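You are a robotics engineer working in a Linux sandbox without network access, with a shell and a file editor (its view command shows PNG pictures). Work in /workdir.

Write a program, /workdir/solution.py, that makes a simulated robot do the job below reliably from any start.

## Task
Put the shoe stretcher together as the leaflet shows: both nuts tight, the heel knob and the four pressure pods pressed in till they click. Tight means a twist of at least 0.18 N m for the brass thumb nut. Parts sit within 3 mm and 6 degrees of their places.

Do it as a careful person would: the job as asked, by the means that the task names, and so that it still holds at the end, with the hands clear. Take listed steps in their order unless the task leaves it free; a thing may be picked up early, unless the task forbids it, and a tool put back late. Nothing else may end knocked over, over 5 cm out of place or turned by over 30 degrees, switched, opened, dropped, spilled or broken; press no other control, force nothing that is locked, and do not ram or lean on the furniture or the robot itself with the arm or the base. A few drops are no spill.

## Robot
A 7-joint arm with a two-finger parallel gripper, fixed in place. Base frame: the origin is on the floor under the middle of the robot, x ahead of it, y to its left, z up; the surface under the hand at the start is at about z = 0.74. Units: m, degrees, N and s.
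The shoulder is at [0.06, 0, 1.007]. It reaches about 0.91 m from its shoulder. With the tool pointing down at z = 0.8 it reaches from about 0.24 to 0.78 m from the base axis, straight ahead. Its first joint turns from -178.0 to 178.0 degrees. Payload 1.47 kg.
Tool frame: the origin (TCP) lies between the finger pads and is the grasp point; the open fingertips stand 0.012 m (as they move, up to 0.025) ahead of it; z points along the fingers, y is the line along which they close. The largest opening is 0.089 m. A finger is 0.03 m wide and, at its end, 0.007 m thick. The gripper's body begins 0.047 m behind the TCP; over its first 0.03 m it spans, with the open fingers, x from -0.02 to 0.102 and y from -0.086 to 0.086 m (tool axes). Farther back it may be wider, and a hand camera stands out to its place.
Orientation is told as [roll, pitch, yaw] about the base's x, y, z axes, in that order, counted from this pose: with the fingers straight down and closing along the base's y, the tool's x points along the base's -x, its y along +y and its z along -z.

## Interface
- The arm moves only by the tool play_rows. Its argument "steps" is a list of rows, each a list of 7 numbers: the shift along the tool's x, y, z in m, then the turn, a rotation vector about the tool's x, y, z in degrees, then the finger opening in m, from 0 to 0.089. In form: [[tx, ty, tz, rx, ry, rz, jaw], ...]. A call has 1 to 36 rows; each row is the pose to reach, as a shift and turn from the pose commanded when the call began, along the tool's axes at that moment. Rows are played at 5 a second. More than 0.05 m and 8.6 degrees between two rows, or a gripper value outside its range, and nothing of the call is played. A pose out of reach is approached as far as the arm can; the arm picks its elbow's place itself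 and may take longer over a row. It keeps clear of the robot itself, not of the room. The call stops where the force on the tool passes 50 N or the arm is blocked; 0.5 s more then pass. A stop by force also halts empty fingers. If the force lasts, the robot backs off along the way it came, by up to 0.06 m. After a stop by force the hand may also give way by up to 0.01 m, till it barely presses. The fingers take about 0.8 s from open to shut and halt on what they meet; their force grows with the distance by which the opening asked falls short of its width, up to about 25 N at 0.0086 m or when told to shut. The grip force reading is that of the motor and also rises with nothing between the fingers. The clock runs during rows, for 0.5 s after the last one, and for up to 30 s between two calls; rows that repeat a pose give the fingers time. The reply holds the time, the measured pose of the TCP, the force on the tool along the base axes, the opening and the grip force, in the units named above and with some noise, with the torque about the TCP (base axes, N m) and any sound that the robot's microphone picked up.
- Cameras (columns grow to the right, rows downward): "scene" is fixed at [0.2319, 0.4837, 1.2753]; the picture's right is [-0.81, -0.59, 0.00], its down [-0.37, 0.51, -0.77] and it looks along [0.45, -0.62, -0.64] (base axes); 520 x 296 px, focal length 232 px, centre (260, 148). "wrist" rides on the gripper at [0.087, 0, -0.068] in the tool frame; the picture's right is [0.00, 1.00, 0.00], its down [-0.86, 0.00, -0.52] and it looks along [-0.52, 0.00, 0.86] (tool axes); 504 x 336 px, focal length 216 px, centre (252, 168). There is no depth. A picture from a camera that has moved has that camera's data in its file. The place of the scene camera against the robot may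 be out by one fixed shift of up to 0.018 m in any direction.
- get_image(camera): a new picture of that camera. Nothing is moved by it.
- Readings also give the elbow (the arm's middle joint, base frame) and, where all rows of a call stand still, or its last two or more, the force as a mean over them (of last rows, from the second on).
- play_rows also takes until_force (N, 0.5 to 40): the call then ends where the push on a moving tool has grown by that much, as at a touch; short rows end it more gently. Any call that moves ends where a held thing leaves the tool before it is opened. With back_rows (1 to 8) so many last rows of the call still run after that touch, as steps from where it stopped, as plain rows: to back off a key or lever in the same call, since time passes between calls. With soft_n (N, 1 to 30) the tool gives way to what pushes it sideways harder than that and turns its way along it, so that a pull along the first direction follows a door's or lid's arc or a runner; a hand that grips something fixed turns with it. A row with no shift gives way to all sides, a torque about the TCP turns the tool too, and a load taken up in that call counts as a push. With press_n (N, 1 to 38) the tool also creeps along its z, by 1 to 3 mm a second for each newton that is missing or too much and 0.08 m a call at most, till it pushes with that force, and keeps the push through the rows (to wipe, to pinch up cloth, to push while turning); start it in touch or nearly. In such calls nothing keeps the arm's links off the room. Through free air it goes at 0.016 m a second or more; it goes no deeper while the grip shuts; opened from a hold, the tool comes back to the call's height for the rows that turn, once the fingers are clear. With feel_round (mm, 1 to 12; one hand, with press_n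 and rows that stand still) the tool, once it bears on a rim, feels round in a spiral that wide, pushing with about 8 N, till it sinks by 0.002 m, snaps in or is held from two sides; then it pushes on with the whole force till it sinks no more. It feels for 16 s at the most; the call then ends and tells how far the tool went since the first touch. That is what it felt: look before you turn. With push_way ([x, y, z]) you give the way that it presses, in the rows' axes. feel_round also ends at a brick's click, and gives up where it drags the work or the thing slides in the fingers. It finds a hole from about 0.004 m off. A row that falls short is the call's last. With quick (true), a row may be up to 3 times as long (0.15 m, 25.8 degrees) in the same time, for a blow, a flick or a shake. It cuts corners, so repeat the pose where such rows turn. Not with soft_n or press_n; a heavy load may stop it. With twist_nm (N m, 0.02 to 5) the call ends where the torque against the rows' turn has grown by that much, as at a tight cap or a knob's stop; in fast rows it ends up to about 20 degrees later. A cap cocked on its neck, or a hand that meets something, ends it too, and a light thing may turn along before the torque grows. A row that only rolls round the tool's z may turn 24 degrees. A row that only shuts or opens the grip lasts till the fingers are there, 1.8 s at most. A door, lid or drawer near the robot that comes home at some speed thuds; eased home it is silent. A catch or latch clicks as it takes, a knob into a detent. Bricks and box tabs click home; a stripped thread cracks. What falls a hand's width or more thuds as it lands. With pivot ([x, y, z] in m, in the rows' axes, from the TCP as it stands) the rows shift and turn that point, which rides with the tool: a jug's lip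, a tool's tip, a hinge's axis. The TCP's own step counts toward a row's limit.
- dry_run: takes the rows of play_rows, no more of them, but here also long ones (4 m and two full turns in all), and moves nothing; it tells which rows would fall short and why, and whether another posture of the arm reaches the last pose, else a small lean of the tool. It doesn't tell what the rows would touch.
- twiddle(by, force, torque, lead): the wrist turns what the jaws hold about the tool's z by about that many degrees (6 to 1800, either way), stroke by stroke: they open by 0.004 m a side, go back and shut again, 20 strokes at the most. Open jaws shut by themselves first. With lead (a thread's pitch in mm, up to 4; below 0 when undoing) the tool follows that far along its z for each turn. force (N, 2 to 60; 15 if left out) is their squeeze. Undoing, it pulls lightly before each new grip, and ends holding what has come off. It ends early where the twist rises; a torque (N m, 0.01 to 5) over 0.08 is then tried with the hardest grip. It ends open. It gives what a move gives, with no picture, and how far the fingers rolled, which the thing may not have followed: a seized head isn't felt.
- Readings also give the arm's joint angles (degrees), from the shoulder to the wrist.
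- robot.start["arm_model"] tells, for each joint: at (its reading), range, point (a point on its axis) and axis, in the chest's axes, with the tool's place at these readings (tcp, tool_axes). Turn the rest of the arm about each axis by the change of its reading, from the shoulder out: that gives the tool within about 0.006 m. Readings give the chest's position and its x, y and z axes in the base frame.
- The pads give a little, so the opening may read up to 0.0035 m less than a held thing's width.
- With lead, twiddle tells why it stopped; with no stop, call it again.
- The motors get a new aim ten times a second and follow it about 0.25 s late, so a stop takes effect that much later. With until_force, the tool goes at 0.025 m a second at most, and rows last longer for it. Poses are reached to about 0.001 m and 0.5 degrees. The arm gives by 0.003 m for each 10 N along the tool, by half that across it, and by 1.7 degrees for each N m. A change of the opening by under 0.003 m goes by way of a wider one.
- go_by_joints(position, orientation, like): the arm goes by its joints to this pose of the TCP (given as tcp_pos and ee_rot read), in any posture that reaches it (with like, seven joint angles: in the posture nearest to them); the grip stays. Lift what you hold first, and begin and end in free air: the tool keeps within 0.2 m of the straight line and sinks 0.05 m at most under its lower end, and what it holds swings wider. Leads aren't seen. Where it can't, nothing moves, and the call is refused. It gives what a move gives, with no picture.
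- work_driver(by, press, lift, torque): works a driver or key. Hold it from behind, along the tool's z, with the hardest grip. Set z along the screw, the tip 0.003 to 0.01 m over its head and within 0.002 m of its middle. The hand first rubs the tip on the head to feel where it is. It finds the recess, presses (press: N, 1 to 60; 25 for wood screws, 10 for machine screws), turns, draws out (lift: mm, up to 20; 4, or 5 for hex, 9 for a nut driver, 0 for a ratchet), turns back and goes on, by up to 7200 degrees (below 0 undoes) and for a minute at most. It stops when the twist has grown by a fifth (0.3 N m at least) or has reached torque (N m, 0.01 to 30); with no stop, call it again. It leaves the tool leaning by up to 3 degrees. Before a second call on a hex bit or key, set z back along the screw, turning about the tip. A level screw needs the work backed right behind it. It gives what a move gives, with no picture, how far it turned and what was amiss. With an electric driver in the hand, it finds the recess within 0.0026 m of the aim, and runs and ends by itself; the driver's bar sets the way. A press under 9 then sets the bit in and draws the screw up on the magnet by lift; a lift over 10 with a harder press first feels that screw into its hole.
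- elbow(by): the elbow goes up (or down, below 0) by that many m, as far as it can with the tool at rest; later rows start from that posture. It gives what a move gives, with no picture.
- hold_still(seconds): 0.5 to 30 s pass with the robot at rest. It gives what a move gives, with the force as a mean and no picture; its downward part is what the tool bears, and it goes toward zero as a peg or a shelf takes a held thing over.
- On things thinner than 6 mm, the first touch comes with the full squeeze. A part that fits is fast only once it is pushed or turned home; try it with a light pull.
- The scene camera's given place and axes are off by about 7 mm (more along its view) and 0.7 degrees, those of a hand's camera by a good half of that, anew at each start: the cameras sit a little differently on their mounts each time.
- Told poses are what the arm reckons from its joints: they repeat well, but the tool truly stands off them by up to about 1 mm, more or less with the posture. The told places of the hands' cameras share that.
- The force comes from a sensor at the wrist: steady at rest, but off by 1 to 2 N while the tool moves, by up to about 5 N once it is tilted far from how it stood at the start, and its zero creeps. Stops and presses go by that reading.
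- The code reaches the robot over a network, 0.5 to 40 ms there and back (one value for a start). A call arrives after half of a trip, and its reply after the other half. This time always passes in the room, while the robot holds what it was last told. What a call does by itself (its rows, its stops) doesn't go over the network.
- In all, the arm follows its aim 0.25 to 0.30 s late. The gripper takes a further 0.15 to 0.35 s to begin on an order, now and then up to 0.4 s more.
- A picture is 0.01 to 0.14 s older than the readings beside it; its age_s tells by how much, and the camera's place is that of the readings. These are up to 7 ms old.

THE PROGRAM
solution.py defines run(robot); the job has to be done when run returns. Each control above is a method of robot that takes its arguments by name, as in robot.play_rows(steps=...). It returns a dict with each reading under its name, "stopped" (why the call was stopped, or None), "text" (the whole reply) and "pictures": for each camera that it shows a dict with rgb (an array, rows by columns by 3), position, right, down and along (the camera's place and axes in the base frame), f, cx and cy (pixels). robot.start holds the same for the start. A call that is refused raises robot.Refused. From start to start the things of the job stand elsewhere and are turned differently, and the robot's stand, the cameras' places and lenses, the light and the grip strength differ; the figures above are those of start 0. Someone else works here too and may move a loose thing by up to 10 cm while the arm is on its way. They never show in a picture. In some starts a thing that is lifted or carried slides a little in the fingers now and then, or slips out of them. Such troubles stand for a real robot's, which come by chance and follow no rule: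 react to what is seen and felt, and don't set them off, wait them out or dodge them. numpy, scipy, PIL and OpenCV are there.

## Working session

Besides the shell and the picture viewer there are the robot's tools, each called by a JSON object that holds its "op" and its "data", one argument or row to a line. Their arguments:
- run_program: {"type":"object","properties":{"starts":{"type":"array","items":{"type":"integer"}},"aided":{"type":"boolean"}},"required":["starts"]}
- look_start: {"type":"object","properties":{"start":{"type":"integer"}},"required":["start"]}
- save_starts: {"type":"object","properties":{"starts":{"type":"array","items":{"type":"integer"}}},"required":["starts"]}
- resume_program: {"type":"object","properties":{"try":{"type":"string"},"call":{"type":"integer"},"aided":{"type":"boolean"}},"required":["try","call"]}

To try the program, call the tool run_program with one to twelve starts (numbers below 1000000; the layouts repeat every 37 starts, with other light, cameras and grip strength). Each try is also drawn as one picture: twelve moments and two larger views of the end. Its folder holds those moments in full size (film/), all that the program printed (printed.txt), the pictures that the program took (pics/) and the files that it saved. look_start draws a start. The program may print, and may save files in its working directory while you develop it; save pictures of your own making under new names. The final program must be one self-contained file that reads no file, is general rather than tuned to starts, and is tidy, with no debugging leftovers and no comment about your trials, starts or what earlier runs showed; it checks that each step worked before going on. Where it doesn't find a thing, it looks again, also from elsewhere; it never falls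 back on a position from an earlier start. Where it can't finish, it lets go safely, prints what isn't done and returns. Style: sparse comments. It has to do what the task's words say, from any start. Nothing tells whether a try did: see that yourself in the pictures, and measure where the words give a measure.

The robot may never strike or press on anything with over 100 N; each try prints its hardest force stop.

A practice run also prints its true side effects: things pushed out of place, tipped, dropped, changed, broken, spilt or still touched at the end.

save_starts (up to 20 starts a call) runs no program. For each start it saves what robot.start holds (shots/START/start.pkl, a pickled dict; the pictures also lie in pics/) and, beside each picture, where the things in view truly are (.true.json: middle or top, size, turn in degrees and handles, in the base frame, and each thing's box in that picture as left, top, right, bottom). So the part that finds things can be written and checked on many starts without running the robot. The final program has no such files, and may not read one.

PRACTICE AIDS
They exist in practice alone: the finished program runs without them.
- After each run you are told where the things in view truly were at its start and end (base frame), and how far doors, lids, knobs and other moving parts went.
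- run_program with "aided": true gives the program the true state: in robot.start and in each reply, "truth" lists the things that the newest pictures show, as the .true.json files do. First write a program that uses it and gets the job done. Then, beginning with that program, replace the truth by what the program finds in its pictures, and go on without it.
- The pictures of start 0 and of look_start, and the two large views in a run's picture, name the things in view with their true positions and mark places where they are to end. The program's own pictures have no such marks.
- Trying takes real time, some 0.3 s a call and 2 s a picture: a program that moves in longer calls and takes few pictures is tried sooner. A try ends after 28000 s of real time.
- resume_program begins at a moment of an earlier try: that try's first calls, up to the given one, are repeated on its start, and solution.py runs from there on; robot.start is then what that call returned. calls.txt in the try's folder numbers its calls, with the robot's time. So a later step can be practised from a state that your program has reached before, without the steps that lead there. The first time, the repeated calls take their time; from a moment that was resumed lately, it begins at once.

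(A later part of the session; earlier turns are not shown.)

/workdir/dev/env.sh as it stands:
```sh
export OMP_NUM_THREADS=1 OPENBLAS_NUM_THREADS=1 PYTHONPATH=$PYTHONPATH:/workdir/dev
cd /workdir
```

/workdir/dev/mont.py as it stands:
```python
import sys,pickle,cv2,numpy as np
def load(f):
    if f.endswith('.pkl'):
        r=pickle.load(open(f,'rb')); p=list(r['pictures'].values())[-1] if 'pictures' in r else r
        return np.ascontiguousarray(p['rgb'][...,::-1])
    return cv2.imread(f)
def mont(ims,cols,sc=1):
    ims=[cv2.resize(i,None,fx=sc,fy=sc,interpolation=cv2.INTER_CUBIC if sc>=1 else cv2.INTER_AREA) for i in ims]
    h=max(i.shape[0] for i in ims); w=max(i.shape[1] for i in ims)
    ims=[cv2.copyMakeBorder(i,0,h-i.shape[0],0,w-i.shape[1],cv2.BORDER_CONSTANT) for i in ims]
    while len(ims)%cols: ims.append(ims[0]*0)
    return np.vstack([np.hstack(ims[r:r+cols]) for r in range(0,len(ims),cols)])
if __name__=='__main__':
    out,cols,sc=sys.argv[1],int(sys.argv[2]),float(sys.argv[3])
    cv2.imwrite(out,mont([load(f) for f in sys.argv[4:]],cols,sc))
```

```bash
cd /workdir; cat runs/017_start38/log.txt | cut -c1-300; head -20 runs/017_start38/calls.txt | cut -c1-250; echo; grep -n "========" runs/017_start37/log.txt | cut -c1-100; tail -40 runs/017_start37/log.txt | cut -c1-250
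```

```text
   5.7 c4 #2   sweep 
  19.7 c13 #6      ~ [-283.4  403.3  303.5] g88.8  {'out of reach, approached as far as the arm can': "row 8 (row 8: the arm would meet the robot's body; short by 0.022 m and 2.0 degrees)"}
  19.7 c13 #6    raise_elbow [173.5 -16.6 -41.8 131.9 -24.5  25.8  18.2]
  20.6 c14 #6       ~ [-283.3  403.2  303.3] g88.8  {'out of reach, approached as far as the arm can': 'row 1'}
  21.4 c15 #6      ~ [-283.4  403.2  303.4] g88.8  {'out of reach, approached as far as the arm can': "row 1 (row 1: the arm would meet the robot's body; short by 0.022 m and 3.0 degrees)"}
  21.4 c15 #6    raise_elbow [173.6 -16.6 -41.8 132.  -24.5  25.7  18.2]
  22.3 c16 #6       ~ [-283.4  403.2  303.4] g88.8  {'out of reach, approached as far as the arm can': 'row 1'}
  23.1 c17 #6      ~ [-283.4  403.2  303.4] g88.8  {'out of reach, approached as far as the arm can': "row 1 (row 1: the arm would meet the robot's body; short by 0.022 m and 3.0 degrees)"}
  23.1 c17 #6    !! sweep Setback the arm did not get there
  23.1 c17 #6  recover 
  26.1 c19 #6  END cpu 1
1 3.5 s go_by_joints
2 3.5 s get_image
3 5.7 s go_by_joints
4 5.7 s get_image
5 7.7 s play_rows
6 7.7 s get_image
7 10.9 s play_rows
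8 10.9 s get_image
9 13.4 s play_rows
10 13.4 s get_image
11 15.8 s play_rows
12 15.8 s get_image
13 19.7 s play_rows
14 20.6 s elbow
15 21.4 s play_rows
16 22.3 s elbow
17 23.1 s play_rows
18 24.5 s play_rows
19 26.1 s play_rows

3:  45.7 c28 #14  bring ======== wedge
31: 202.5 c107 #36  bring ======== spindle
76: 373.3 c222 #68  bring ======== heel block
104: 467.1 c285 #88  bring ======== left toe block
114: 534.0 c313 #96  bring ======== right toe block
124: 578.4 c341 #104  bring ======== link
172: 764.6 c469 #154  bring ======== thumb nut
216:1039.9 c563 #184  bring ======== thumb nut
16667.3 c1606 #404      ~ [ 384.6 -162.9   84.4] g38.4  {'fingers rolled': 900.0, 'strokes': 6}
16728.7 c1607 #404      ~ [ 385.2 -162.4   83.4] g38.4  {'fingers rolled': 900.0, 'strokes': 6}
16790.9 c1608 #404      ~ [ 385.3 -162.1   83.2] g38.4  {'fingers rolled': 900.0, 'strokes': 6}
16852.8 c1609 #404      ~ [ 384.6 -161.7   82.8] g38.4  {'fingers rolled': 900.0, 'strokes': 6}
16913.8 c1610 #404      ~ [ 383.9 -162.5   82.8] g38.4  {'fingers rolled': 900.0, 'strokes': 6}
16975.2 c1611 #404      ~ [ 385.6 -162.    83.4] g38.4  {'fingers rolled': 900.0, 'strokes': 6}
16981.3 c1617 #406    track_bed -> True [0.7 0.1] 0.03 
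16981.3 c1617 #406   misfit -> [ 0.6 -0.8] TRUE d[-0.6  0.2  0.4] yaw 107.0 tilt 180 
16981.3 c1617 #406   tighten 
17050.6 c1623 #406      ~ [ 383.6 -162.6   84.8] g38.4  {'fingers rolled': 900.0, 'strokes': 6}
17111.2 c1624 #406      ~ [ 384.6 -162.4   84.4] g38.4  {'fingers rolled': 900.0, 'strokes': 6}
17173.8 c1625 #406      ~ [ 385.  -162.7   83.9] g38.4  {'fingers rolled': 900.0, 'strokes': 6}
17235.7 c1626 #406      ~ [ 384.2 -162.2   85. ] g38.4  {'fingers rolled': 900.0, 'strokes': 6}
17297.9 c1627 #406      ~ [ 385.  -162.9   87.1] g38.4  {'fingers rolled': 900.0, 'strokes': 6}
17359.8 c1628 #406      ~ [ 383.8 -162.    86.7] g38.4  {'fingers rolled': 900.0, 'strokes': 6}
17365.9 c1634 #408    track_bed -> True [-0.4  0.2] -0.00 
17365.9 c1634 #408   misfit -> [1.  0.3] TRUE d[ 0.6 -0.3 -0.7] yaw 106.0 tilt 180 
17365.9 c1634 #408   tighten 
17435.3 c1640 #408      ~ [ 385.5 -161.8   86.1] g38.4  {'fingers rolled': 900.0, 'strokes': 6}
17497.2 c1641 #408      ~ [ 385.3 -161.8   86.4] g38.4  {'fingers rolled': 900.0, 'strokes': 6}
17559.0 c1642 #408      ~ [ 385.9 -162.8   85.9] g38.4  {'fingers rolled': 900.0, 'strokes': 6}
17621.8 c1643 #408      ~ [ 384.  -161.7   86.2] g38.4  {'fingers rolled': 900.0, 'strokes': 6}
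17684.0 c1644 #408      ~ [ 383.6 -161.7   86.4] g38.4  {'fingers rolled': 900.0, 'strokes': 6}
17745.6 c1645 #408      ~ [ 385.6 -161.1   86.8] g38.4  {'fingers rolled': 900.0, 'strokes': 6}
17751.7 c1651 #410    track_bed -> True [-0.  -0.6] 0.00 
17751.7 c1651 #410   misfit -> [ 1.2 -0.1] TRUE d[ 1.1 -0.9 -0.3] yaw 107.0 tilt 180 
17751.7 c1651 #410   recover 
17758.3 c1658 #413     track_bed -> True [0.6 0.3] -0.05 
17758.3 c1658 #413    inspect -> [ 384. -161.   63.] 170 thumb nut [ 384. -162.   64.] t0 q0.65  [7.6s]
17758.3 c1658 #413   find -> [ 384.5 -161.8   63.9] yaw 4.2 tilt 0.0 q0.65 TRUE d[ 0.5 -0.2 -0.9] yaw 107.0 tilt 180 [7.6s]
17758.3 c1658 #413   plan -> w26 (0, 0)>(0, 0) at [ 0.   0.  20.5] g39,39 SEAT 
17779.0 c1667 #415   pick -> gap 25.2 off [1.1 0.6 0.2] [-0.1  0.1 -0.3] 
17782.2 c1669 #416   measure_hold -> True q0.74 TRUE d[-0.2  1.1 -0.9] yaw -169.0 tilt 180 
17782.2 c1669 #416   track_bed -> True [-0.2  0.1] -0.00 
17786.0 c1671 #416   release at [ 24.3 -25.6  64.5] yaw -120.0 tilt 0.1 F[-2.2  0.6  0.7]
17792.5 c1677 #418    track_bed -> True [ 0.1 -0.3] -0.09 
17792.5 c1677 #418   misfit -> [ 0.6 -0.7] TRUE d[ 0.3 -0.2  0.3] yaw -166.0 tilt 180 
17792.5 c1677 #418   tighten 
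17864.9 c1683 #418      ~ [ 384.6 -162.4   85.7] g38.4  {'fingers rolled': 1050.0, 'strokes': 7}
17926.5 c1684 #418      ~ [ 385.4 -163.    85.8] g38.4  {'fingers rolled': 900.0, 'strokes': 6}
```

```bash
cd /workdir; cat dev/src/c_view* dev/src/d_find*; nproc
```

```text
# ---------------------------------------------------------------- seeing

# lowest and highest hue, lowest and highest saturation, lowest brightness
COLOURS = {'green': (95, 165, .07, 2, 0), 'wood': (25, 36, .34, .66, 0), 'brass': (35.5, 64, .38, 2, 0),
           'blue': (200, 245, .28, 2, 0), 'orange': (12, 27, .5, 2, 0), 'red': (-12, 12, .35, 2, 0),
           'paper': (5, 55, .05, .2, .9), 'floor': (25, 42, .17, .4, 0), 'table': (-200, 200, -1, .07, .45)}


def paint(image, points, value=1):
    hull = cv2.convexHull(np.round(np.clip(points, -4000, 4000) * 16).astype(np.int32))
    return cv2.fillConvexPoly(image, hull, value, shift=4)


def sample(image, points, outside=0):
    points = np.asarray(points, np.float32)
    flat = points.reshape(len(points), -1, 2)
    values = cv2.remap(image, flat, None, cv2.INTER_LINEAR, borderValue=(outside,) * 3)
    return values.reshape(points.shape[:-1] + image.shape[2:])


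def ramp(x, low, high):
    return np.clip((x - low) / (high - low), 0, 1)


class View:
    """A picture of the wrist camera, balanced so that the table is grey and of brightness 1."""

    def __init__(self, picture, tool, gap, camera):
        self.tool, self.camera, self.f = tool, camera, picture['f']
        self.centre = np.array([picture['cx'], picture['cy']]) - 0.5
        rgb = picture['rgb'].astype(np.float32)
        self.free = np.ones(rgb.shape[:2], np.float32)
        self.free[-16:] = 0
        for piece in fingers(gap):
            paint(self.free, self.project(apply(tool, piece)), 0)
        self.free = cv2.erode(self.free, disc(2), borderValue=0)
        pixels = cv2.blur(rgb, (5, 5))[self.free > 0][::7]
        grey = pixels[(np.ptp(pixels, axis=1) < 0.2 * pixels.max(1)) & (pixels.max(1) > 50)]
        if len(grey) > 2000:
            level = grey.mean(1, keepdims=True)
            camera.grey = np.median(grey / level, axis=0) * np.median(level)
        self.rgb = rgb / np.float32(camera.grey)
        self.hsv = cv2.cvtColor(cv2.GaussianBlur(self.rgb, (0, 0), 0.7) + 0.02, cv2.COLOR_RGB2HSV)
        self.maps = {}

    @property
    def eye(self):
        return self.tool @ self.camera.mount

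    def project(self, points, eye=None):
        eye = self.eye if eye is None else eye
        q = (np.asarray(points) - eye[:3, 3]) @ eye[:3, :3]
        return q[..., :2] / np.maximum(q[..., 2:], 5) * self.f + self.centre

    def ground(self, pixels, z):
        eye, q = self.eye, (np.asarray(pixels) - self.centre) / self.f
        ray = q @ eye[:3, :2].T + eye[:3, 2]
        return eye[:3, 3] + ray * (z - eye[2, 3]) / np.minimum(ray[..., 2:], -1e-3)

    def sees(self, point):
        return sample(self.free, self.project([point]))[0] > 0.5

    def cover(self, things):
        image = np.zeros_like(self.free)
        for thing in things:
            for piece in thing.shape.pieces:
                paint(image, self.project(apply(thing.T, piece)))
        return cv2.dilate(image, disc(2))

    def colour(self, name):
        if name not in self.maps:
            hue, sat, value = cv2.split(self.hsv)
            low, high, pale, deep, dark = COLOURS[name]
            off = np.abs(wrap(hue - (low + high) / 2)) - (high - low) / 2
            self.maps[name] = ramp(off, 1.5, -1.5) * ramp(np.minimum(sat - pale, deep - sat), -.02, .02) * (value > dark)
        return self.maps[name]


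def rim(points, view, spacing):
    """Points spaced along the pictured outline of a convex set, their normals, and its sides."""
    pixels = view.project(points)
    order = cv2.convexHull(pixels.astype(np.float32), returnPoints=False)[:, 0]
    after = np.roll(order, -1)
    sides = pixels[after] - pixels[order]
    lengths = norm(sides, axis=1) + 1e-9
    normals = sides[:, ::-1] * [1, -1] / lengths[:, None]
    ends = np.cumsum(lengths)
    count = int(np.clip(ends[-1] / spacing, 6, 200))
    at = (np.arange(count) + 0.5) * ends[-1] / count
    k = np.searchsorted(ends, at)
    share = ((ends[k] - at) / lengths[k])[:, None]
    return points[order[k]] * share + points[after[k]] * (1 - share), normals[k], (normals, (normals * pixels[order]).sum(1))


def hidden(points, eye, shape, T):
    """Which of the points the thing hides from the eye."""
    points, eye = apply(inv(T), points), apply(inv(T), eye)
    result = np.zeros(len(points), bool)
    for planes in shape.planes:
        start = points @ planes[:, :3].T + planes[:, 3] - 1.0
        rate = (eye - points) @ planes[:, :3].T + 1e-9
        enter = np.where(rate < 0, -start / rate, 0).max(1)
        result |= np.maximum(enter, 0.025) < np.where(rate > 0, -start / rate, 1).min(1)
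    return result


def outline(shape, T, view, others=()):
    """Visible edge points of a thing: places, normals in the picture, shades and whether coloured."""
    eye = view.eye[:3, 3]
    rims = [rim(apply(T, piece), view, 8 if shape is SPINDLE and k else 3) for k, piece in enumerate(shape.pieces)]
    points, normals = np.vstack([r[0] for r in rims]), np.vstack([r[1] for r in rims])
    owner = np.repeat(np.arange(len(rims)), [len(r[0]) for r in rims])
    coloured = owner < shape.coloured
    beside = view.project(points) + normals * 0.7
    keep = np.ones(len(points), bool)
    for k, (_, _, (sides, offsets)) in enumerate(rims):
        keep &= ((beside @ sides.T - offsets).max(1) > 0) | (~coloured & (k < shape.coloured) & (shape is BED))
    rows = [np.c_[points, normals, np.zeros(len(points)), coloured][keep]]
    for corners, normal, shade in shape.marks:
        corners = apply(T, corners)
        if between(T[:3, :3] @ normal, eye - corners[0]) < 68:
            points, normals, _ = rim(corners, view, 2)
            rows.append(np.c_[points, normals, np.tile([shade, 0], (len(points), 1))])
    rows = np.vstack(rows)
    rows = rows[sample(view.free, view.project(rows[:, :3])) > 0.99]
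    for other, place in others:
        rows = rows[~hidden(rows[:, :3], eye, other, place)]
    return rows[:, :3], rows[:, 3:5], rows[:, 5], rows[:, 6] > 0


def edges(shape, T, view, span, others=()):
    """Seeks the true edge across each point of the outline, up to span pixels off."""
    points, normals, shades, coloured = outline(shape, T, view, others)
    if not len(points):
        return points, normals, normals, shades, shades
    steps = np.arange(-np.ceil(span) - 2, np.ceil(span) + 2.1, 0.5)
    pixels = view.project(points)
    lines = pixels[:, None] + normals[:, None] * steps[:, None]
    along = normals[:, None, ::-1] * [0.7, -0.7]
    profile = (sample(view.rgb, lines + along) + sample(view.rgb, lines - along)) / 2
    change = (profile[:, 5:-1] + profile[:, 4:-2] - profile[:, 2:-4] - profile[:, 1:-5]) / 2
    light = change.mean(2)
    strength = np.hypot(light, 1.5 * norm(change - light[..., None], axis=2))
    strength = np.where(shades[:, None] == 0, strength, np.maximum(-shades[:, None] * light, 0))
    match = sample(view.colour(shape.colour), lines) if coloured.any() else np.zeros(lines.shape[:2])
    fall = np.clip(match[:, :-6] - match[:, 6:], -0.2, 1)
    merit = np.sqrt(np.minimum(strength, 0.6)) * np.where(coloured[:, None], 0.35 + 0.65 * fall, 1)
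    peak = (strength[:, 1:-1] >= strength[:, :-2]) & (strength[:, 1:-1] > strength[:, 2:])
    merit = merit[:, 1:-1] * peak * np.exp(-0.5 * (steps[4:-4] / span) ** 2)
    row, best = np.arange(len(points)), merit.argmax(1)
    before, top, after = (strength[row, best + k] for k in range(3))
    offset = steps[4 + best] + np.clip(0.25 * (after - before) / (2 * top - before - after + 1e-9), -0.25, 0.25)
    weight = ramp(top, 0.03, 0.12) * peak[row, best]
    hit = weight * np.exp(-0.6 * offset ** 2) * np.where(coloured, 0.55 + 0.45 * fall[row, best + 1], 1)
    return points, normals, pixels + normals * offset[:, None], weight * (1 + np.abs(shades)), hit


FLAT = np.eye(6)[[0, 1, 5]]
LEVEL = np.eye(6)[[0, 1, 2, 5]]
FREE = np.eye(6)


def nudge(step):
    return pose(step[3:], step[:3])


def refine(shape, T, views, freedom=FLAT, spans=(6, 4, 3, 2, 2), others=(), axes=np.eye(4), stiffness=0):
    """Moves T, along the given freedoms, until the thing's outline lies on the pictured edges."""
    spring, moved = np.eye(len(freedom)) * stiffness, np.zeros(len(freedom))
    for span in spans:
        frame = axes.copy()
        frame[:3, 3] = apply(T, shape.middle)
        trials = [frame @ nudge(f * 0.01) @ inv(frame) for f in freedom]
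        slopes, errors, weights = [], [], []
        for view in views:
            points, normals, found, weight, _ = edges(shape, T, view, span, others)
            pixels = view.project(np.array([points, *(apply(t, points) for t in trials)]))
            slopes.append(((pixels[1:] - pixels[0]) * normals).sum(2).T / 0.01)
            errors.append(((found - pixels[0]) * normals).sum(1))
            weights.append(weight)
        weights.append(np.full(len(freedom), sum(map(np.sum, weights))))
        step = robust_step([*slopes, spring], [*errors, -spring @ moved], weights, span / 4)
        T, moved = frame @ nudge(step @ freedom) @ inv(frame) @ T, moved + step
    return T


def robust_step(slopes, errors, weights, scale):
    slopes, errors, weights = np.vstack(slopes), np.concatenate(errors), np.concatenate(weights)
    step = np.zeros(slopes.shape[1])
    for widen in (3, 2, 1, 1):
        weighted = slopes.T * weights / (1 + ((errors - slopes @ step) / (scale * widen)) ** 2)
        step = np.linalg.solve(weighted @ slopes + 0.05 * np.eye(len(step)), weighted @ errors)
    return step


def calibrate(camera, T, views):
    """Finds how the camera sits on the hand, and the bed's pose, from views of the bed."""
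    told = camera.mount.copy()
    for span in (12, 9, 6, 4, 3, 2, 2):
        trials = [T @ nudge(f * 0.01) @ inv(T) for f in FLAT]
        off = inv(told) @ camera.mount
        slopes, errors, weights = [np.eye(9)[3:]], [-np.r_[off[:3, 3], turn_of(off)]], [np.repeat([0.1, 5], 3)]
        for view in views:
            points, normals, found, weight, _ = edges(BED, T, view, span)
            pixels = view.project(points)
            moved = [view.project(apply(t, points)) for t in trials]
            moved += [view.project(points, view.eye @ nudge(f * 0.01)) for f in FREE]
            slopes.append(((np.array(moved) - pixels) * normals).sum(2).T / 0.01)
            errors.append(((found - pixels) * normals).sum(1))
            weights.append(weight)
        step = robust_step(slopes, errors, weights, span / 4)
        T, camera.mount = T @ nudge(step[:3] @ FLAT), camera.mount @ nudge(step[3:])
    return T


class Thing:
    def __init__(self, shape, T, quality=0.0):
        self.shape, self.T, self.quality = shape, T, quality
        self.mounted = False

    @property
    def middle(self):
        return apply(self.T, self.shape.middle)

    @property
    def bottom(self):
        return apply(self.T, self.shape.points)[:, 2].min()


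def judge(shape, T, views, others=()):
    """The thing at T, with the share of its outline that the pictures bear out."""
    hits = np.concatenate([edges(shape, T, view, 2, others)[4] for view in views])
    return Thing(shape, T, hits.sum() / (len(hits) + 2))


def fitted(guesses, views, freedom, others=(), axes=np.eye(4), merit=lambda thing: thing.quality):
    """The best of several guessed poses, after refining them."""
    def fit(shape, T, spans):
        return judge(shape, refine(shape, T, views, freedom, spans, others, axes), views, others)

    rough = sorted((fit(shape, T, (5, 3, 2)) for shape, T in guesses), key=merit)
    return max((fit(thing.shape, thing.T, (3, 2, 2)) for thing in rough[-4:]), key=merit, default=Thing(None, None))


def grid(centre, half, cell, z):
    steps = np.arange(-half, half + 1) * cell
    x, y = np.meshgrid(steps + centre[0], steps + centre[1])
    return np.dstack([x, y, np.full_like(x, z)])


def matches(shape, rests, views, evidence, spot, reach):
    """Slides the thing's silhouette over the pictures, at every heading; the best poses, with scores."""
    points = np.vstack(shape.pieces[:shape.coloured])
    anchor = (points.min(0) + points.max(0)) / 2
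    radius = norm(points - anchor, axis=1).max()
    cell, step = np.clip(radius / 16, 1, 4), np.clip(550 // shape.radius, 3, 20)
    half = int(radius * 1.25 / cell) + 3
    results = []
    for rest in rests:
        x, y, z = apply(rest, anchor)
        plane = grid(spot, half + int(reach / cell), cell, z)
        maps = [sample(image, view.project(plane)) for view, image in zip(views, evidence)]
        turns = shape.axis is None or abs(rest[2, :3] @ shape.axis) < 0.99
        scored = []
        for yaw in np.arange(0, 360 if turns else 1, step):
            T, total = shift(*spot, 0) @ rz(yaw) @ shift(-x, -y, 0) @ rest, 0
            pieces = [apply(T, piece) for piece in shape.pieces[:shape.coloured]]
            for view, image in zip(views, maps):
                mask = np.zeros((2 * half + 1,) * 2, np.float32)
                for piece in pieces:
                    paint(mask, (view.ground(view.project(piece), z)[:, :2] - spot) / cell + half)
                total += cv2.matchTemplate(image, 1.5 * mask - 0.5 * cv2.dilate(mask, disc(2)), cv2.TM_CCORR)
            _, score, _, at = cv2.minMaxLoc(total)
            scored.append((score * cell ** 2, shift(*(np.array(at) - len(total) // 2) * cell, 0) @ T))
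        values = np.array([score for score, _ in scored])
        peaks = (values >= np.roll(values, 1)) & (values >= np.roll(values, -1)) | (shape is SPINDLE)
        results += [(score, shape, T) for (score, T), peak in zip(scored, peaks) if peak]
    return results


def tumbles(shape):
    """Evenly spread ways of lying, for a thing that leans on something."""
    rolls = [0] if shape.axis is not None else None
    return [shape.laid(ry(tilt) @ rz(roll)) for tilt in range(15, 180, 25)
            for roll in rolls or np.linspace(0, 360, int(3 + 10 * np.sin(np.radians(tilt))), endpoint=False)]


def hole_pairs(view, tops):
    """Poses of the link that two dark spots on a grey ground would suit."""
    value = view.hsv[..., 2]
    size = int(np.clip(6 * view.f / view.eye[2, 3], 3, 12))
    around = cv2.morphologyEx(value, cv2.MORPH_CLOSE, disc(size))
    _, _, stats, spots = cv2.connectedComponentsWithStats(np.uint8((value < 0.68 * around) & (around > 0.4)))
    pale = cv2.blur(view.hsv[..., 1], (3 * size,) * 2)
    spots = spots[(stats[:, 2:4].max(1) <= 2.2 * np.minimum(stats[:, 2:4].min(1), size)) & (stats[:, 4] >= size ** 2 / 6)
                  & (sample(pale, spots) < 0.2) & (sample(view.free, spots) > 0.5)]
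    poses = []
    for top in tops:
        places = view.ground(spots, top)
        spacing = norm(places[:, None] - places, axis=2)
        for a, b in np.argwhere(np.triu(np.abs(spacing - 52) < 4.5)):
            along = np.linspace(spots[a], spots[b], 11)[2:-2]
            if sample(view.hsv[..., 1], along).max() < 0.2 and (sample(value / around, along) > 0.8).all():
                poses.append(shift(*(places[a] + places[b]) / 2 - UP * 7) @ rz(bearing(places[a] - places[b])))
    return poses


2
```

```bash
cd /workdir; sed -n 172,275p runs/017_start37/log.txt | cut -c1-220; grep -h "tilt 180" runs/01[3-7]*/log.txt | grep -v "^ *1[0-9][0-9][0-9][0-9]\|^[2-9][0-9][0-9][0-9]\." | grep misfit | head -20 | cut -c1-160
```

```text
 764.6 c469 #154  bring ======== thumb nut
 771.3 c475 #157    inspect -> [ 519. -369.    5.] 170 thumb nut [ 520. -369.    5.] t0 q0.91  
 771.3 c475 #157   find -> [ 520.  -369.2    5.4] yaw -0.6 tilt 0.0 q0.91 TRUE d[ 0.   0.2 -0.4] yaw -83.0 tilt 0 
 771.3 c475 #157   plan -> w26 (0, 0)>(0, 0) at [ 0.  0. 22.] g39,39 SEAT 
 784.8 c484 #159   pick -> gap 25.6 off [0.9 0.5 0. ] [0.2 0.3 0.2] 
 790.8 c486 #159   DROP thumb nut [ 23.   25.4 143.3]
 794.5 c488 #159   recover 
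 795.7 c489 #159    release at [ 22.4  36.8 118.4] yaw -122.7 tilt 24.0 F[ 0.2  0.5 -0.6]
 804.3 c497 #162    track_bed -> True [-0.1 -0.4] -0.05 
 804.3 c497 #162   inspect -> [ 446. -163.    0.] 260 blue pod [ 507. -318.   10.] t0 q0.89; blue pod [ 268. -199.   10.] t0 q0.89  
 804.3 c497 #162   sits wedge
 808.1 c501 #164     track_bed -> True [-0.1 -0. ] 0.09 
 808.1 c501 #164    misfit -> [ 0.4 -0.4] TRUE d[-0.3  0.8 -0.1] yaw -92.0 tilt 0 
 808.1 c501 #164   sits spindle
 812.3 c505 #166     track_bed -> True [ 0.  -0.4] -0.14 
 812.3 c505 #166    misfit -> [ 1.9 -1.9] TRUE d[ 1.1 -1.2  1.9] yaw -92.0 tilt 101 
 812.3 c505 #166   sits heel block
 816.3 c509 #168     track_bed -> True [0.  0.7] 0.27 
 816.3 c509 #168    misfit -> [ 0.3 -0.8] TRUE d[ 0.2 -0.2  0.3] yaw -92.0 tilt 0 
 816.3 c509 #168   sits left toe block
 820.9 c513 #170     track_bed -> True [-0.1 -0.1] -0.15 
 820.9 c513 #170    misfit -> [ 0.4 -0.4] TRUE d[-0.4  0.6  0.4] yaw -92.0 tilt 0 
 820.9 c513 #170   sits right toe block
 825.0 c517 #172     track_bed -> True [-0.1  0.1] 0.01 
 825.0 c517 #172    misfit -> [ 0.7 -0.6] TRUE d[ 0.9 -0.2  0.6] yaw -92.0 tilt 0 
 825.0 c517 #172   sits link
 828.4 c521 #174     track_bed -> True [ 0.4 -0.1] -0.06 
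 828.4 c521 #174    misfit -> [ 0.4 -0.4] TRUE d[0.2 0.5 0.9] yaw -92.0 tilt 0 
 835.2 c527 #177    inspect -> [ 654. -430.    5.] 170 thumb nut [ 654. -430.    5.] t0 q0.82  
 835.2 c527 #177   find -> [ 654.4 -430.1    5.4] yaw 5.5 tilt 0.0 q0.82 TRUE d[-0.4  0.1 -0.4] yaw 104.0 tilt 0 
 835.2 c527 #177   plan -> w26 (5, 0)>(5, 0) at [-2.  0. 22.] g39,39 SEAT 
 847.9 c536 #179   pick -> gap 25.6 off [0.6 0.4 0. ] [ 0.2 -0.1 -0.2] 
 852.3 c538 #180   measure_hold -> True q0.81 TRUE d[-0.7  0.8 -0.2] yaw 111.0 tilt 0 
 852.3 c538 #180   track_bed -> True [-0.1  0. ] 0.04 
 859.1 c543 #180     ~ [ 437.1 -163.6   91.9] g25.6 stopped in row 9: touch 
 859.1 c543 #180   release at [24.3 26.5 64.5] yaw -119.8 tilt 0.1 F[0.8 0.2 0. ]
 865.6 c549 #182    track_bed -> True [0.1 0.2] 0.06 
 865.6 c549 #182   misfit -> [0.1 5.5] TRUE d[-0.1  0.2  0.1] yaw 110.0 tilt 0 
 865.6 c549 #182   tighten 
 936.9 c555 #182      ~ [ 437.3 -163.5   87.5] g38.8  {'fingers rolled': 1040.0, 'strokes': 7}
 998.8 c556 #182      ~ [ 436.1 -163.7   85.1] g38.4  {'fingers rolled': 900.0, 'strokes': 6}
1033.8 c557 #182      ~ [ 436.1 -163.7   85.1] g38.4 the twist at the wrist rose to the torque asked for {'fingers rolled': 232.0, 'strokes': 4}
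1039.9 c563 #184    track_bed -> True [ 0.1 -0.2] -0.15 
1039.9 c563 #184   misfit -> [ 0.5 -0.3] TRUE d[-0.1 -0.1 -0.1] yaw 92.0 tilt 0 
1039.9 c563 #184  bring ======== thumb nut
1047.5 c569 #187    inspect -> [ 543. -530.   11.] 170 heel knob [ 543. -530.   11.] t0 q0.74  [4.6s]
1058.2 c575 #190    inspect -> [ 543. -530.   11.] 320 blue pod [ 507. -318.   10.] t0 q0.89; orange pod [ 476. -551.   10.] t0 q0.81; heel knob [ 543. -530.   11.] t0 q0.74  
1064.0 c581 #193    inspect -> [ 543. -530.   11.] 170 heel knob [ 543. -530.   11.] t0 q0.88  
1064.0 c581 #193    sweep 
1101.9 c605 #205    inspect -> [692. -81.   5.] 170 thumb nut [692. -82.   5.] t0 q0.83  
1101.9 c605 #205   find -> [692.4 -81.5   5.4] yaw -2.9 tilt 0.0 q0.83 TRUE d[ 0.6  0.5 -0.4] yaw -9.0 tilt 180 [17.4s]
1101.9 c605 #205   plan -> w26 (0, 0)>(0, 0) at [-0. -0. 22.] g39,39 SEAT 
1115.6 c614 #207   pick -> gap 25.6 off [ 0.4  0.4 -0.2] [-0.2  0.1  0.1] 
1120.1 c616 #208   measure_hold -> True q0.80 TRUE d[-0.6  1.   0.1] yaw -23.0 tilt 180 
1120.1 c616 #208   track_bed -> True [-0.   0.2] 0.23 
1126.9 c621 #208   release at [ 23.6 -25.6  64.3] yaw 74.7 tilt 0.0 F[ 0.   0.3 -0.8]
1133.4 c627 #210    track_bed -> True [-0.  -0.1] -0.20 
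1133.4 c627 #210   misfit -> [ 0.4 -0.4] TRUE d[-0.3  0.3 -0. ] yaw -26.0 tilt 180 
1133.4 c627 #210   tighten 
1203.7 c633 #210      ~ [ 384.2 -161.6   84.8] g38.4  {'fingers rolled': 1060.0, 'strokes': 7}
1265.0 c634 #210      ~ [ 384.7 -162.3   85.1] g38.4  {'fingers rolled': 900.0, 'strokes': 6}
1327.7 c635 #210      ~ [ 385.  -161.4   85. ] g38.4  {'fingers rolled': 900.0, 'strokes': 6}
1390.1 c636 #210      ~ [ 384.2 -161.6   85.8] g38.4  {'fingers rolled': 900.0, 'strokes': 6}
1452.1 c637 #210      ~ [ 384.3 -161.5   87.4] g38.4  {'fingers rolled': 900.0, 'strokes': 6}
1514.5 c638 #210      ~ [ 385.  -162.    87.5] g38.4  {'fingers rolled': 900.0, 'strokes': 6}
1520.6 c644 #212    track_bed -> True [-0.1  0.1] 0.14 
1520.6 c644 #212   misfit -> [ 0.8 -1. ] TRUE d[-0.  -0.3  0.6] yaw 166.0 tilt 180 
1520.6 c644 #212   tighten 
1588.4 c650 #212      ~ [ 384.5 -161.5   86.1] g38.4  {'fingers rolled': 900.0, 'strokes': 6}
1651.8 c651 #212      ~ [ 384.6 -161.3   85.7] g38.4  {'fingers rolled': 900.0, 'strokes': 6}
1713.9 c652 #212      ~ [ 385.2 -161.3   85.6] g38.4  {'fingers rolled': 900.0, 'strokes': 6}
1775.9 c653 #212      ~ [ 384.9 -162.    86.6] g38.4  {'fingers rolled': 900.0, 'strokes': 6}
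1837.7 c654 #212      ~ [ 384.  -161.7   88. ] g38.4  {'fingers rolled': 900.0, 'strokes': 6}
1900.5 c655 #212      ~ [ 385.1 -162.1   87.8] g38.4  {'fingers rolled': 900.0, 'strokes': 6}
1906.7 c661 #214    track_bed -> True [-0.4 -0. ] 0.03 
1906.7 c661 #214   misfit -> [ 0.2 -0.4] TRUE d[0.8 0.1 0. ] yaw 167.0 tilt 180 
1906.7 c661 #214   tighten 
1971.8 c664 #214      ~ [ 385.3 -162.1   84.7] g38.4  {'fingers rolled': 900.0, 'strokes': 6}
2033.1 c665 #214      ~ [ 384.5 -161.5   84.1] g38.4  {'fingers rolled': 900.0, 'strokes': 6}
2095.6 c666 #214      ~ [ 384.1 -161.6   85.6] g38.4  {'fingers rolled': 900.0, 'strokes': 6}
2157.7 c667 #214      ~ [ 384.8 -161.7   86.4] g38.4  {'fingers rolled': 900.0, 'strokes': 6}
2220.8 c668 #214      ~ [ 384.4 -161.7   87.3] g38.4  {'fingers rolled': 900.0, 'strokes': 6}
2282.5 c669 #214      ~ [ 384.1 -161.7   89.1] g38.4  {'fingers rolled': 900.0, 'strokes': 6}
2288.8 c675 #216    track_bed -> True [-0.1  0.2] -0.01 
2288.8 c675 #216   misfit -> [ 0.6 -0.3] TRUE d[ 0.3 -0.2 -0.1] yaw 166.0 tilt 180 
2288.8 c675 #216   recover 
2295.2 c682 #219     track_bed -> True [ 0.2 -0.1] -0.07 
2295.2 c682 #219    inspect -> [ 385. -162.   63.] 170 thumb nut [ 385. -162.   63.] t0 q0.67  [8.0s]
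2295.2 c682 #219   find -> [ 384.8 -161.8   63. ] yaw 1.7 tilt 0.0 q0.67 TRUE d[ 0.2 -0.2 -0. ] yaw 166.0 tilt 180 [8.0s]
2306.1 c686 #221    track_bed -> True [-0.  -0.1] 0.05 
2306.1 c686 #221   misfit -> [ 0.6 -0.5] TRUE d[ 0.5 -0.1  0.1] yaw 166.0 tilt 180 
2306.1 c686 #221   tighten 
2375.7 c692 #221      ~ [ 384.9 -161.3   84.6] g38.4  {'fingers rolled': 900.0, 'strokes': 6}
2437.9 c693 #221      ~ [ 383.9 -162.1   84.1] g38.4  {'fingers rolled': 900.0, 'strokes': 6}
2499.2 c694 #221      ~ [ 385.  -162.2   84.2] g38.4  {'fingers rolled': 900.0, 'strokes': 6}
2561.0 c695 #221      ~ [ 385.  -162.5   85.5] g38.4  {'fingers rolled': 900.0, 'strokes': 6}
2623.5 c696 #221      ~ [ 384.9 -162.7   86.5] g38.4  {'fingers rolled': 900.0, 'strokes': 6}
2685.0 c697 #221      ~ [ 385.4 -162.7   87. ] g38.4  {'fingers rolled': 900.0, 'strokes': 6}
2690.6 c703 #223    track_bed -> True [0.  0.1] 0.02 
2690.6 c703 #223   misfit -> [ 0.7 -0.1] TRUE d[ 0.5 -0.7 -0.3] yaw 167.0 tilt 180 
2690.6 c703 #223   tighten 
2759.2 c709 #223      ~ [ 385.1 -161.3   84.8] g38.4  {'fingers rolled': 900.0, 'strokes': 6}
2822.0 c710 #223      ~ [ 385.  -161.3   83.3] g38.4  {'fingers rolled': 900.0, 'strokes': 6}
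2882.9 c711 #223      ~ [ 385.2 -161.9   83.2] g38.4  {'fingers rolled': 900.0, 'strokes': 6}
1133.4 c627 #210   misfit -> [ 0.4 -0.4] TRUE d[-0.3  0.3 -0. ] yaw -26.0 tilt 180 
1520.6 c644 #212   misfit -> [ 0.8 -1. ] TRUE d[-0.  -0.3  0.6] yaw 166.0 tilt 180 
1906.7 c661 #214   misfit -> [ 0.2 -0.4] TRUE d[0.8 0.1 0. ] yaw 167.0 tilt 180 
```

```bash
cd /workdir; . dev/env.sh; cat dev/show.py; python dev/show.py runs/017_start37 177@654,-430,8,22 178@654,-430,8,22 205@692,-82,8,22 206@692,-82,8,22 179@h 207@h 180@437,-163,68,25 208@385,-162,63,25 plain
```

```text
"""show.py run n n n ... [zX] : montage of shots (0-based), with the model; z = zoom on picture part"""
exec(open('/workdir/dev/lib.py').read())
S=shots(sys.argv[1]); ims=[]; plain='plain' in sys.argv
for a in sys.argv[2:]:
    if a=='plain': continue
    n,*c=a.split('@'); s=S[int(n)]; v=vw(s)
    it=[] if plain else [(BYNAME[k],T) for k,T,m in s['things']]+([(BYNAME[s['held'][0]],s['T']@inv(s['held'][1]))] if s['held'] else [])
    if c:
        p=[float(x) for x in c[0].split(',')] if c[0]!='h' else [*apply(s['T'],UP*20),60]
        im=draw(v,it,np.array(p[:3]),int(p[3]) if len(p)>3 else 50,336)
    else: im=draw(v,it,size=504)
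    ims.append(cv2.putText(im,n,(4,14),0,.5,(0,255,255)))
cv2.imwrite('/workdir/pics/m.png',mont(ims,min(len(ims),3 if ims[0].shape[1]>400 else 4)))Traceback (most recent call last):
  File "/workdir/dev/show.py", line 3, in <module>
    S=shots(sys.argv[1]); ims=[]; plain='plain' in sys.argv
  File "<string>", line 47, in shots
  File "<string>", line 31, in shots
IndexError: list index out of range
```

View /workdir/pics/m.png

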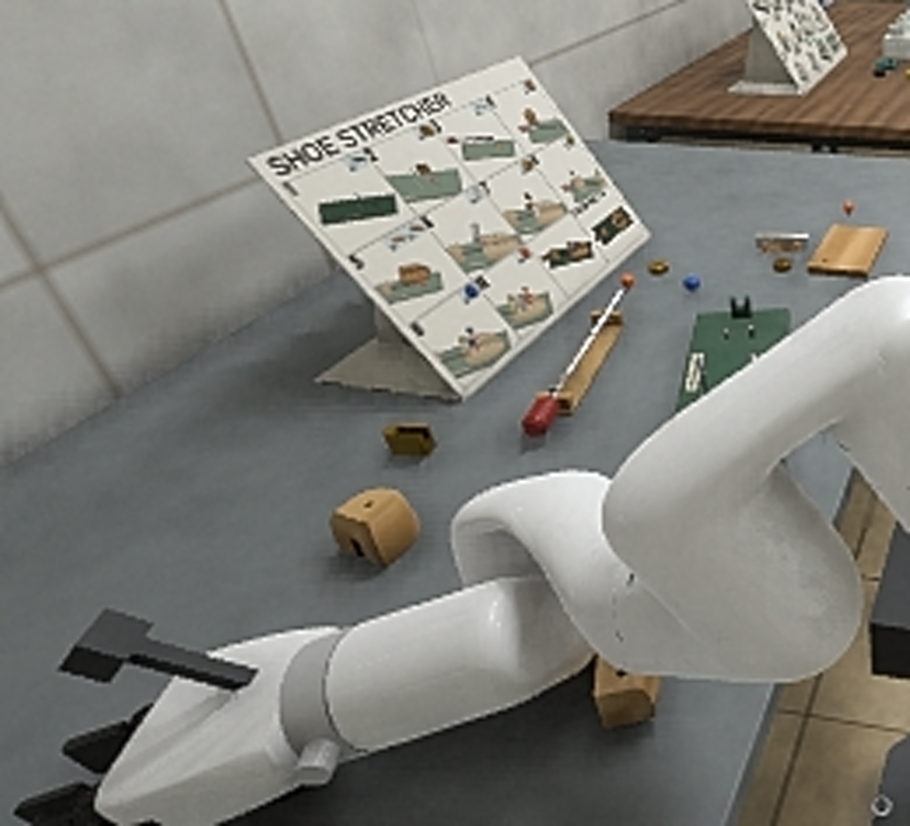

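```bash
cd /workdir; cat dev/lib.py; ls -la runs/017_start37 | head -20; ls runs/017_start37/pics | head -5;  ls runs/017_start37/pics | wc -l; df -h . | tail -1
```

```text
import glob, pickle, sys, time
sys.path.insert(0, '/workdir/dev')
for _f in sorted(glob.glob('/workdir/dev/src/*.py')): exec(compile(open(_f).read(), _f, 'exec'))
from mont import mont
np.set_printoptions(precision=2, suppress=True, linewidth=200)
NOM = np.eye(4); NOM[:3, :3] = np.array([[0, 1, 0], [-.8553, 0, -.5182], [-.5182, 0, .8553]]).T; NOM[:3, 3] = [87, 0, -68]
_c = np.load('/workdir/dev/c6.npy'); M0 = NOM @ pose(np.degrees(_c[3:6]), _c[:3] * 1000)
class Cam:
    def __init__(s, m): s.mount = m.copy(); s.grey = 120
def load(run): return pickle.load(open(f'/workdir/runs/{run}/shots.pkl', 'rb'))
def mkview(s, cam): return View(s['pic'], tool_pose({'tcp_pos': s['tcp'], 'ee_rot': s['rot']}), s.get('gap', 88.8), cam)
def draw(view, items, centre=None, r=None, size=300, pts=()):
    im = np.clip(view.rgb[..., ::-1] * 120, 0, 255).astype(np.uint8)
    if centre is None: o = np.zeros(2); sc = size / 504
    else:
        o = np.round(view.project([centre])[0]) - r; sc = size / (2 * r)
        im = cv2.getRectSubPix(im, (2 * r, 2 * r), tuple(o + r - .5))
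    im = cv2.resize(im, None, fx=sc, fy=sc, interpolation=cv2.INTER_CUBIC)
    for shape, T in items:
        P = outline(shape, T, view)[0]
        for u in (view.project(P) - o + .5) * sc - .5:
            cv2.circle(im, tuple(np.round(u).astype(int).tolist()), 1 if sc > 2 else 0, (255, 0, 255), -1)
    for u in pts: cv2.circle(im, tuple(np.round((u - o + .5) * sc - .5).astype(int).tolist()), 1, (0, 255, 255), -1)
    return im
NAMES={'stretcher bed':BED,'brass wedge':WEDGE,'screw spindle':SPINDLE,'heel block':HEEL,'hinge link':LINK,'left toe block':LEFT_TOE,'right toe block':RIGHT_TOE,'brass thumb nut':NUT,'blue pressure pod':BLUE,'orange pressure pod':ORANGE,'heel knob':KNOB,'pod rack':RACK,'spindle rest':SPINDLE_REST,'link rest':LINK_REST,'leaflet':LEAFLET}
def truepose(t):
    sh=NAMES[t['name']]; return sh, shift(*np.array(t['centre'])*1000-TABLE)@rz(t['yaw']+(90 if sh in (LINK,LINK_REST,LEAFLET) else 0))@shift(*-sh.middle)
def things(run): return [t for t in pickle.load(open(f'/workdir/runs/{run}/things.pkl','rb')) if t['name'] in NAMES]
BYNAME={s.name:s for s in SHAPES+[LEAFLET]}
def shots(run):
    f=open(glob.glob(f'/workdir/runs/{run}/shots.pk')[0],'rb'); out=[]
    while True:
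        try: out.append(pickle.load(f))
        except EOFError: return out
def vw(s): return View(s['pic'],s['T'],s['gap'],Cam(s['mount']))
def world_of(s,run=None):
    W=World()
    for n,T,m in s['things']:
        t=Thing(BYNAME[n],T); t.mounted=m; W.things.append(t)
    if run:
        st=pickle.load(open(sorted(glob.glob(f'/workdir/runs/{run}/state*.pk'))[0],'rb')); n=W.table.size
        W.table=np.unpackbits(st['table'])[:n].reshape(W.table.shape)>0; W.bare=np.unpackbits(st['bare'])[:n].reshape(W.table.shape)>0
        W.K=Kinematics.__new__(Kinematics); W.K.__dict__=st['K']
    return W
_shots=shots
def shots(run):
    S=_shots(run); M=pickle.load(open('/workdir/dev/mounts.pk','rb')).get(run)
    if M is not None:
        for s in S: s['mount']=M
    return S
import re
def marks(run,pat):
    "shot counts at log lines matching pat, with the step's name"
    out=[];st=None
    for l in open(f'/workdir/runs/{run}/log.txt'):
        if '========' in l: st=l.split('======== ')[1].strip()
        m=re.search(r'#(\d+)',l)
        if m and re.search(pat,l): out.append((int(m.group(1)),st,l))
    return out
def runs(p): return [r.split('/')[-1] for r in sorted(glob.glob('/workdir/runs/'+p))]
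TN={v.name:k for k,v in NAMES.items()}
def truth(s,name,at=None):
    c=[t for t in s['truth'] if t['name']==TN[name] and 'centre' in t]
    for t in c: t['p']=np.array(t['centre'])*1000-TABLE
    return min(c,key=lambda t:0 if at is None else norm(t['p']-at),default=None)
total 211632
drwxr-xr-x  4 agent agent      4096 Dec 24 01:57 .
drwxr-xr-x 69 agent agent      4096 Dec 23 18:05 ..
-rw-r--r--  1 agent agent     38689 Jan  1  1970 calls.txt
drwxr-xr-x  2 agent agent      4096 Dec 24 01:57 film
-rw-r--r--  1 agent agent   1283046 Jan  1  1970 film.png
-rw-r--r--  1 agent agent     60194 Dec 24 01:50 log.txt
drwxr-xr-x  2 agent agent     36864 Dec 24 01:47 pics
-rw-r--r--  1 agent agent         0 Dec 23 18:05 printed.txt
-rw-r--r--  1 agent agent 214914381 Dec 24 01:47 shots.pk
-rw-r--r--  1 agent agent     84147 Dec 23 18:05 solution.py
-rw-r--r--  1 agent agent    255484 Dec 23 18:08 state28.pk
000_scene.json
000_scene.png
000_wrist.json
000_wrist.png
002_wrist.json
840
/dev/vda        252G  6.0G   76G   8% /
```

```bash
cd /workdir; . dev/env.sh; python dev/show.py 017_start37 177@654,-430,8,28 178@654,-430,8,28 205@692,-82,8,28 206@692,-82,8,28 179@h 207@h 180@437,-163,68,25 208@385,-162,63,25 plain
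```

```text
(no output)
```

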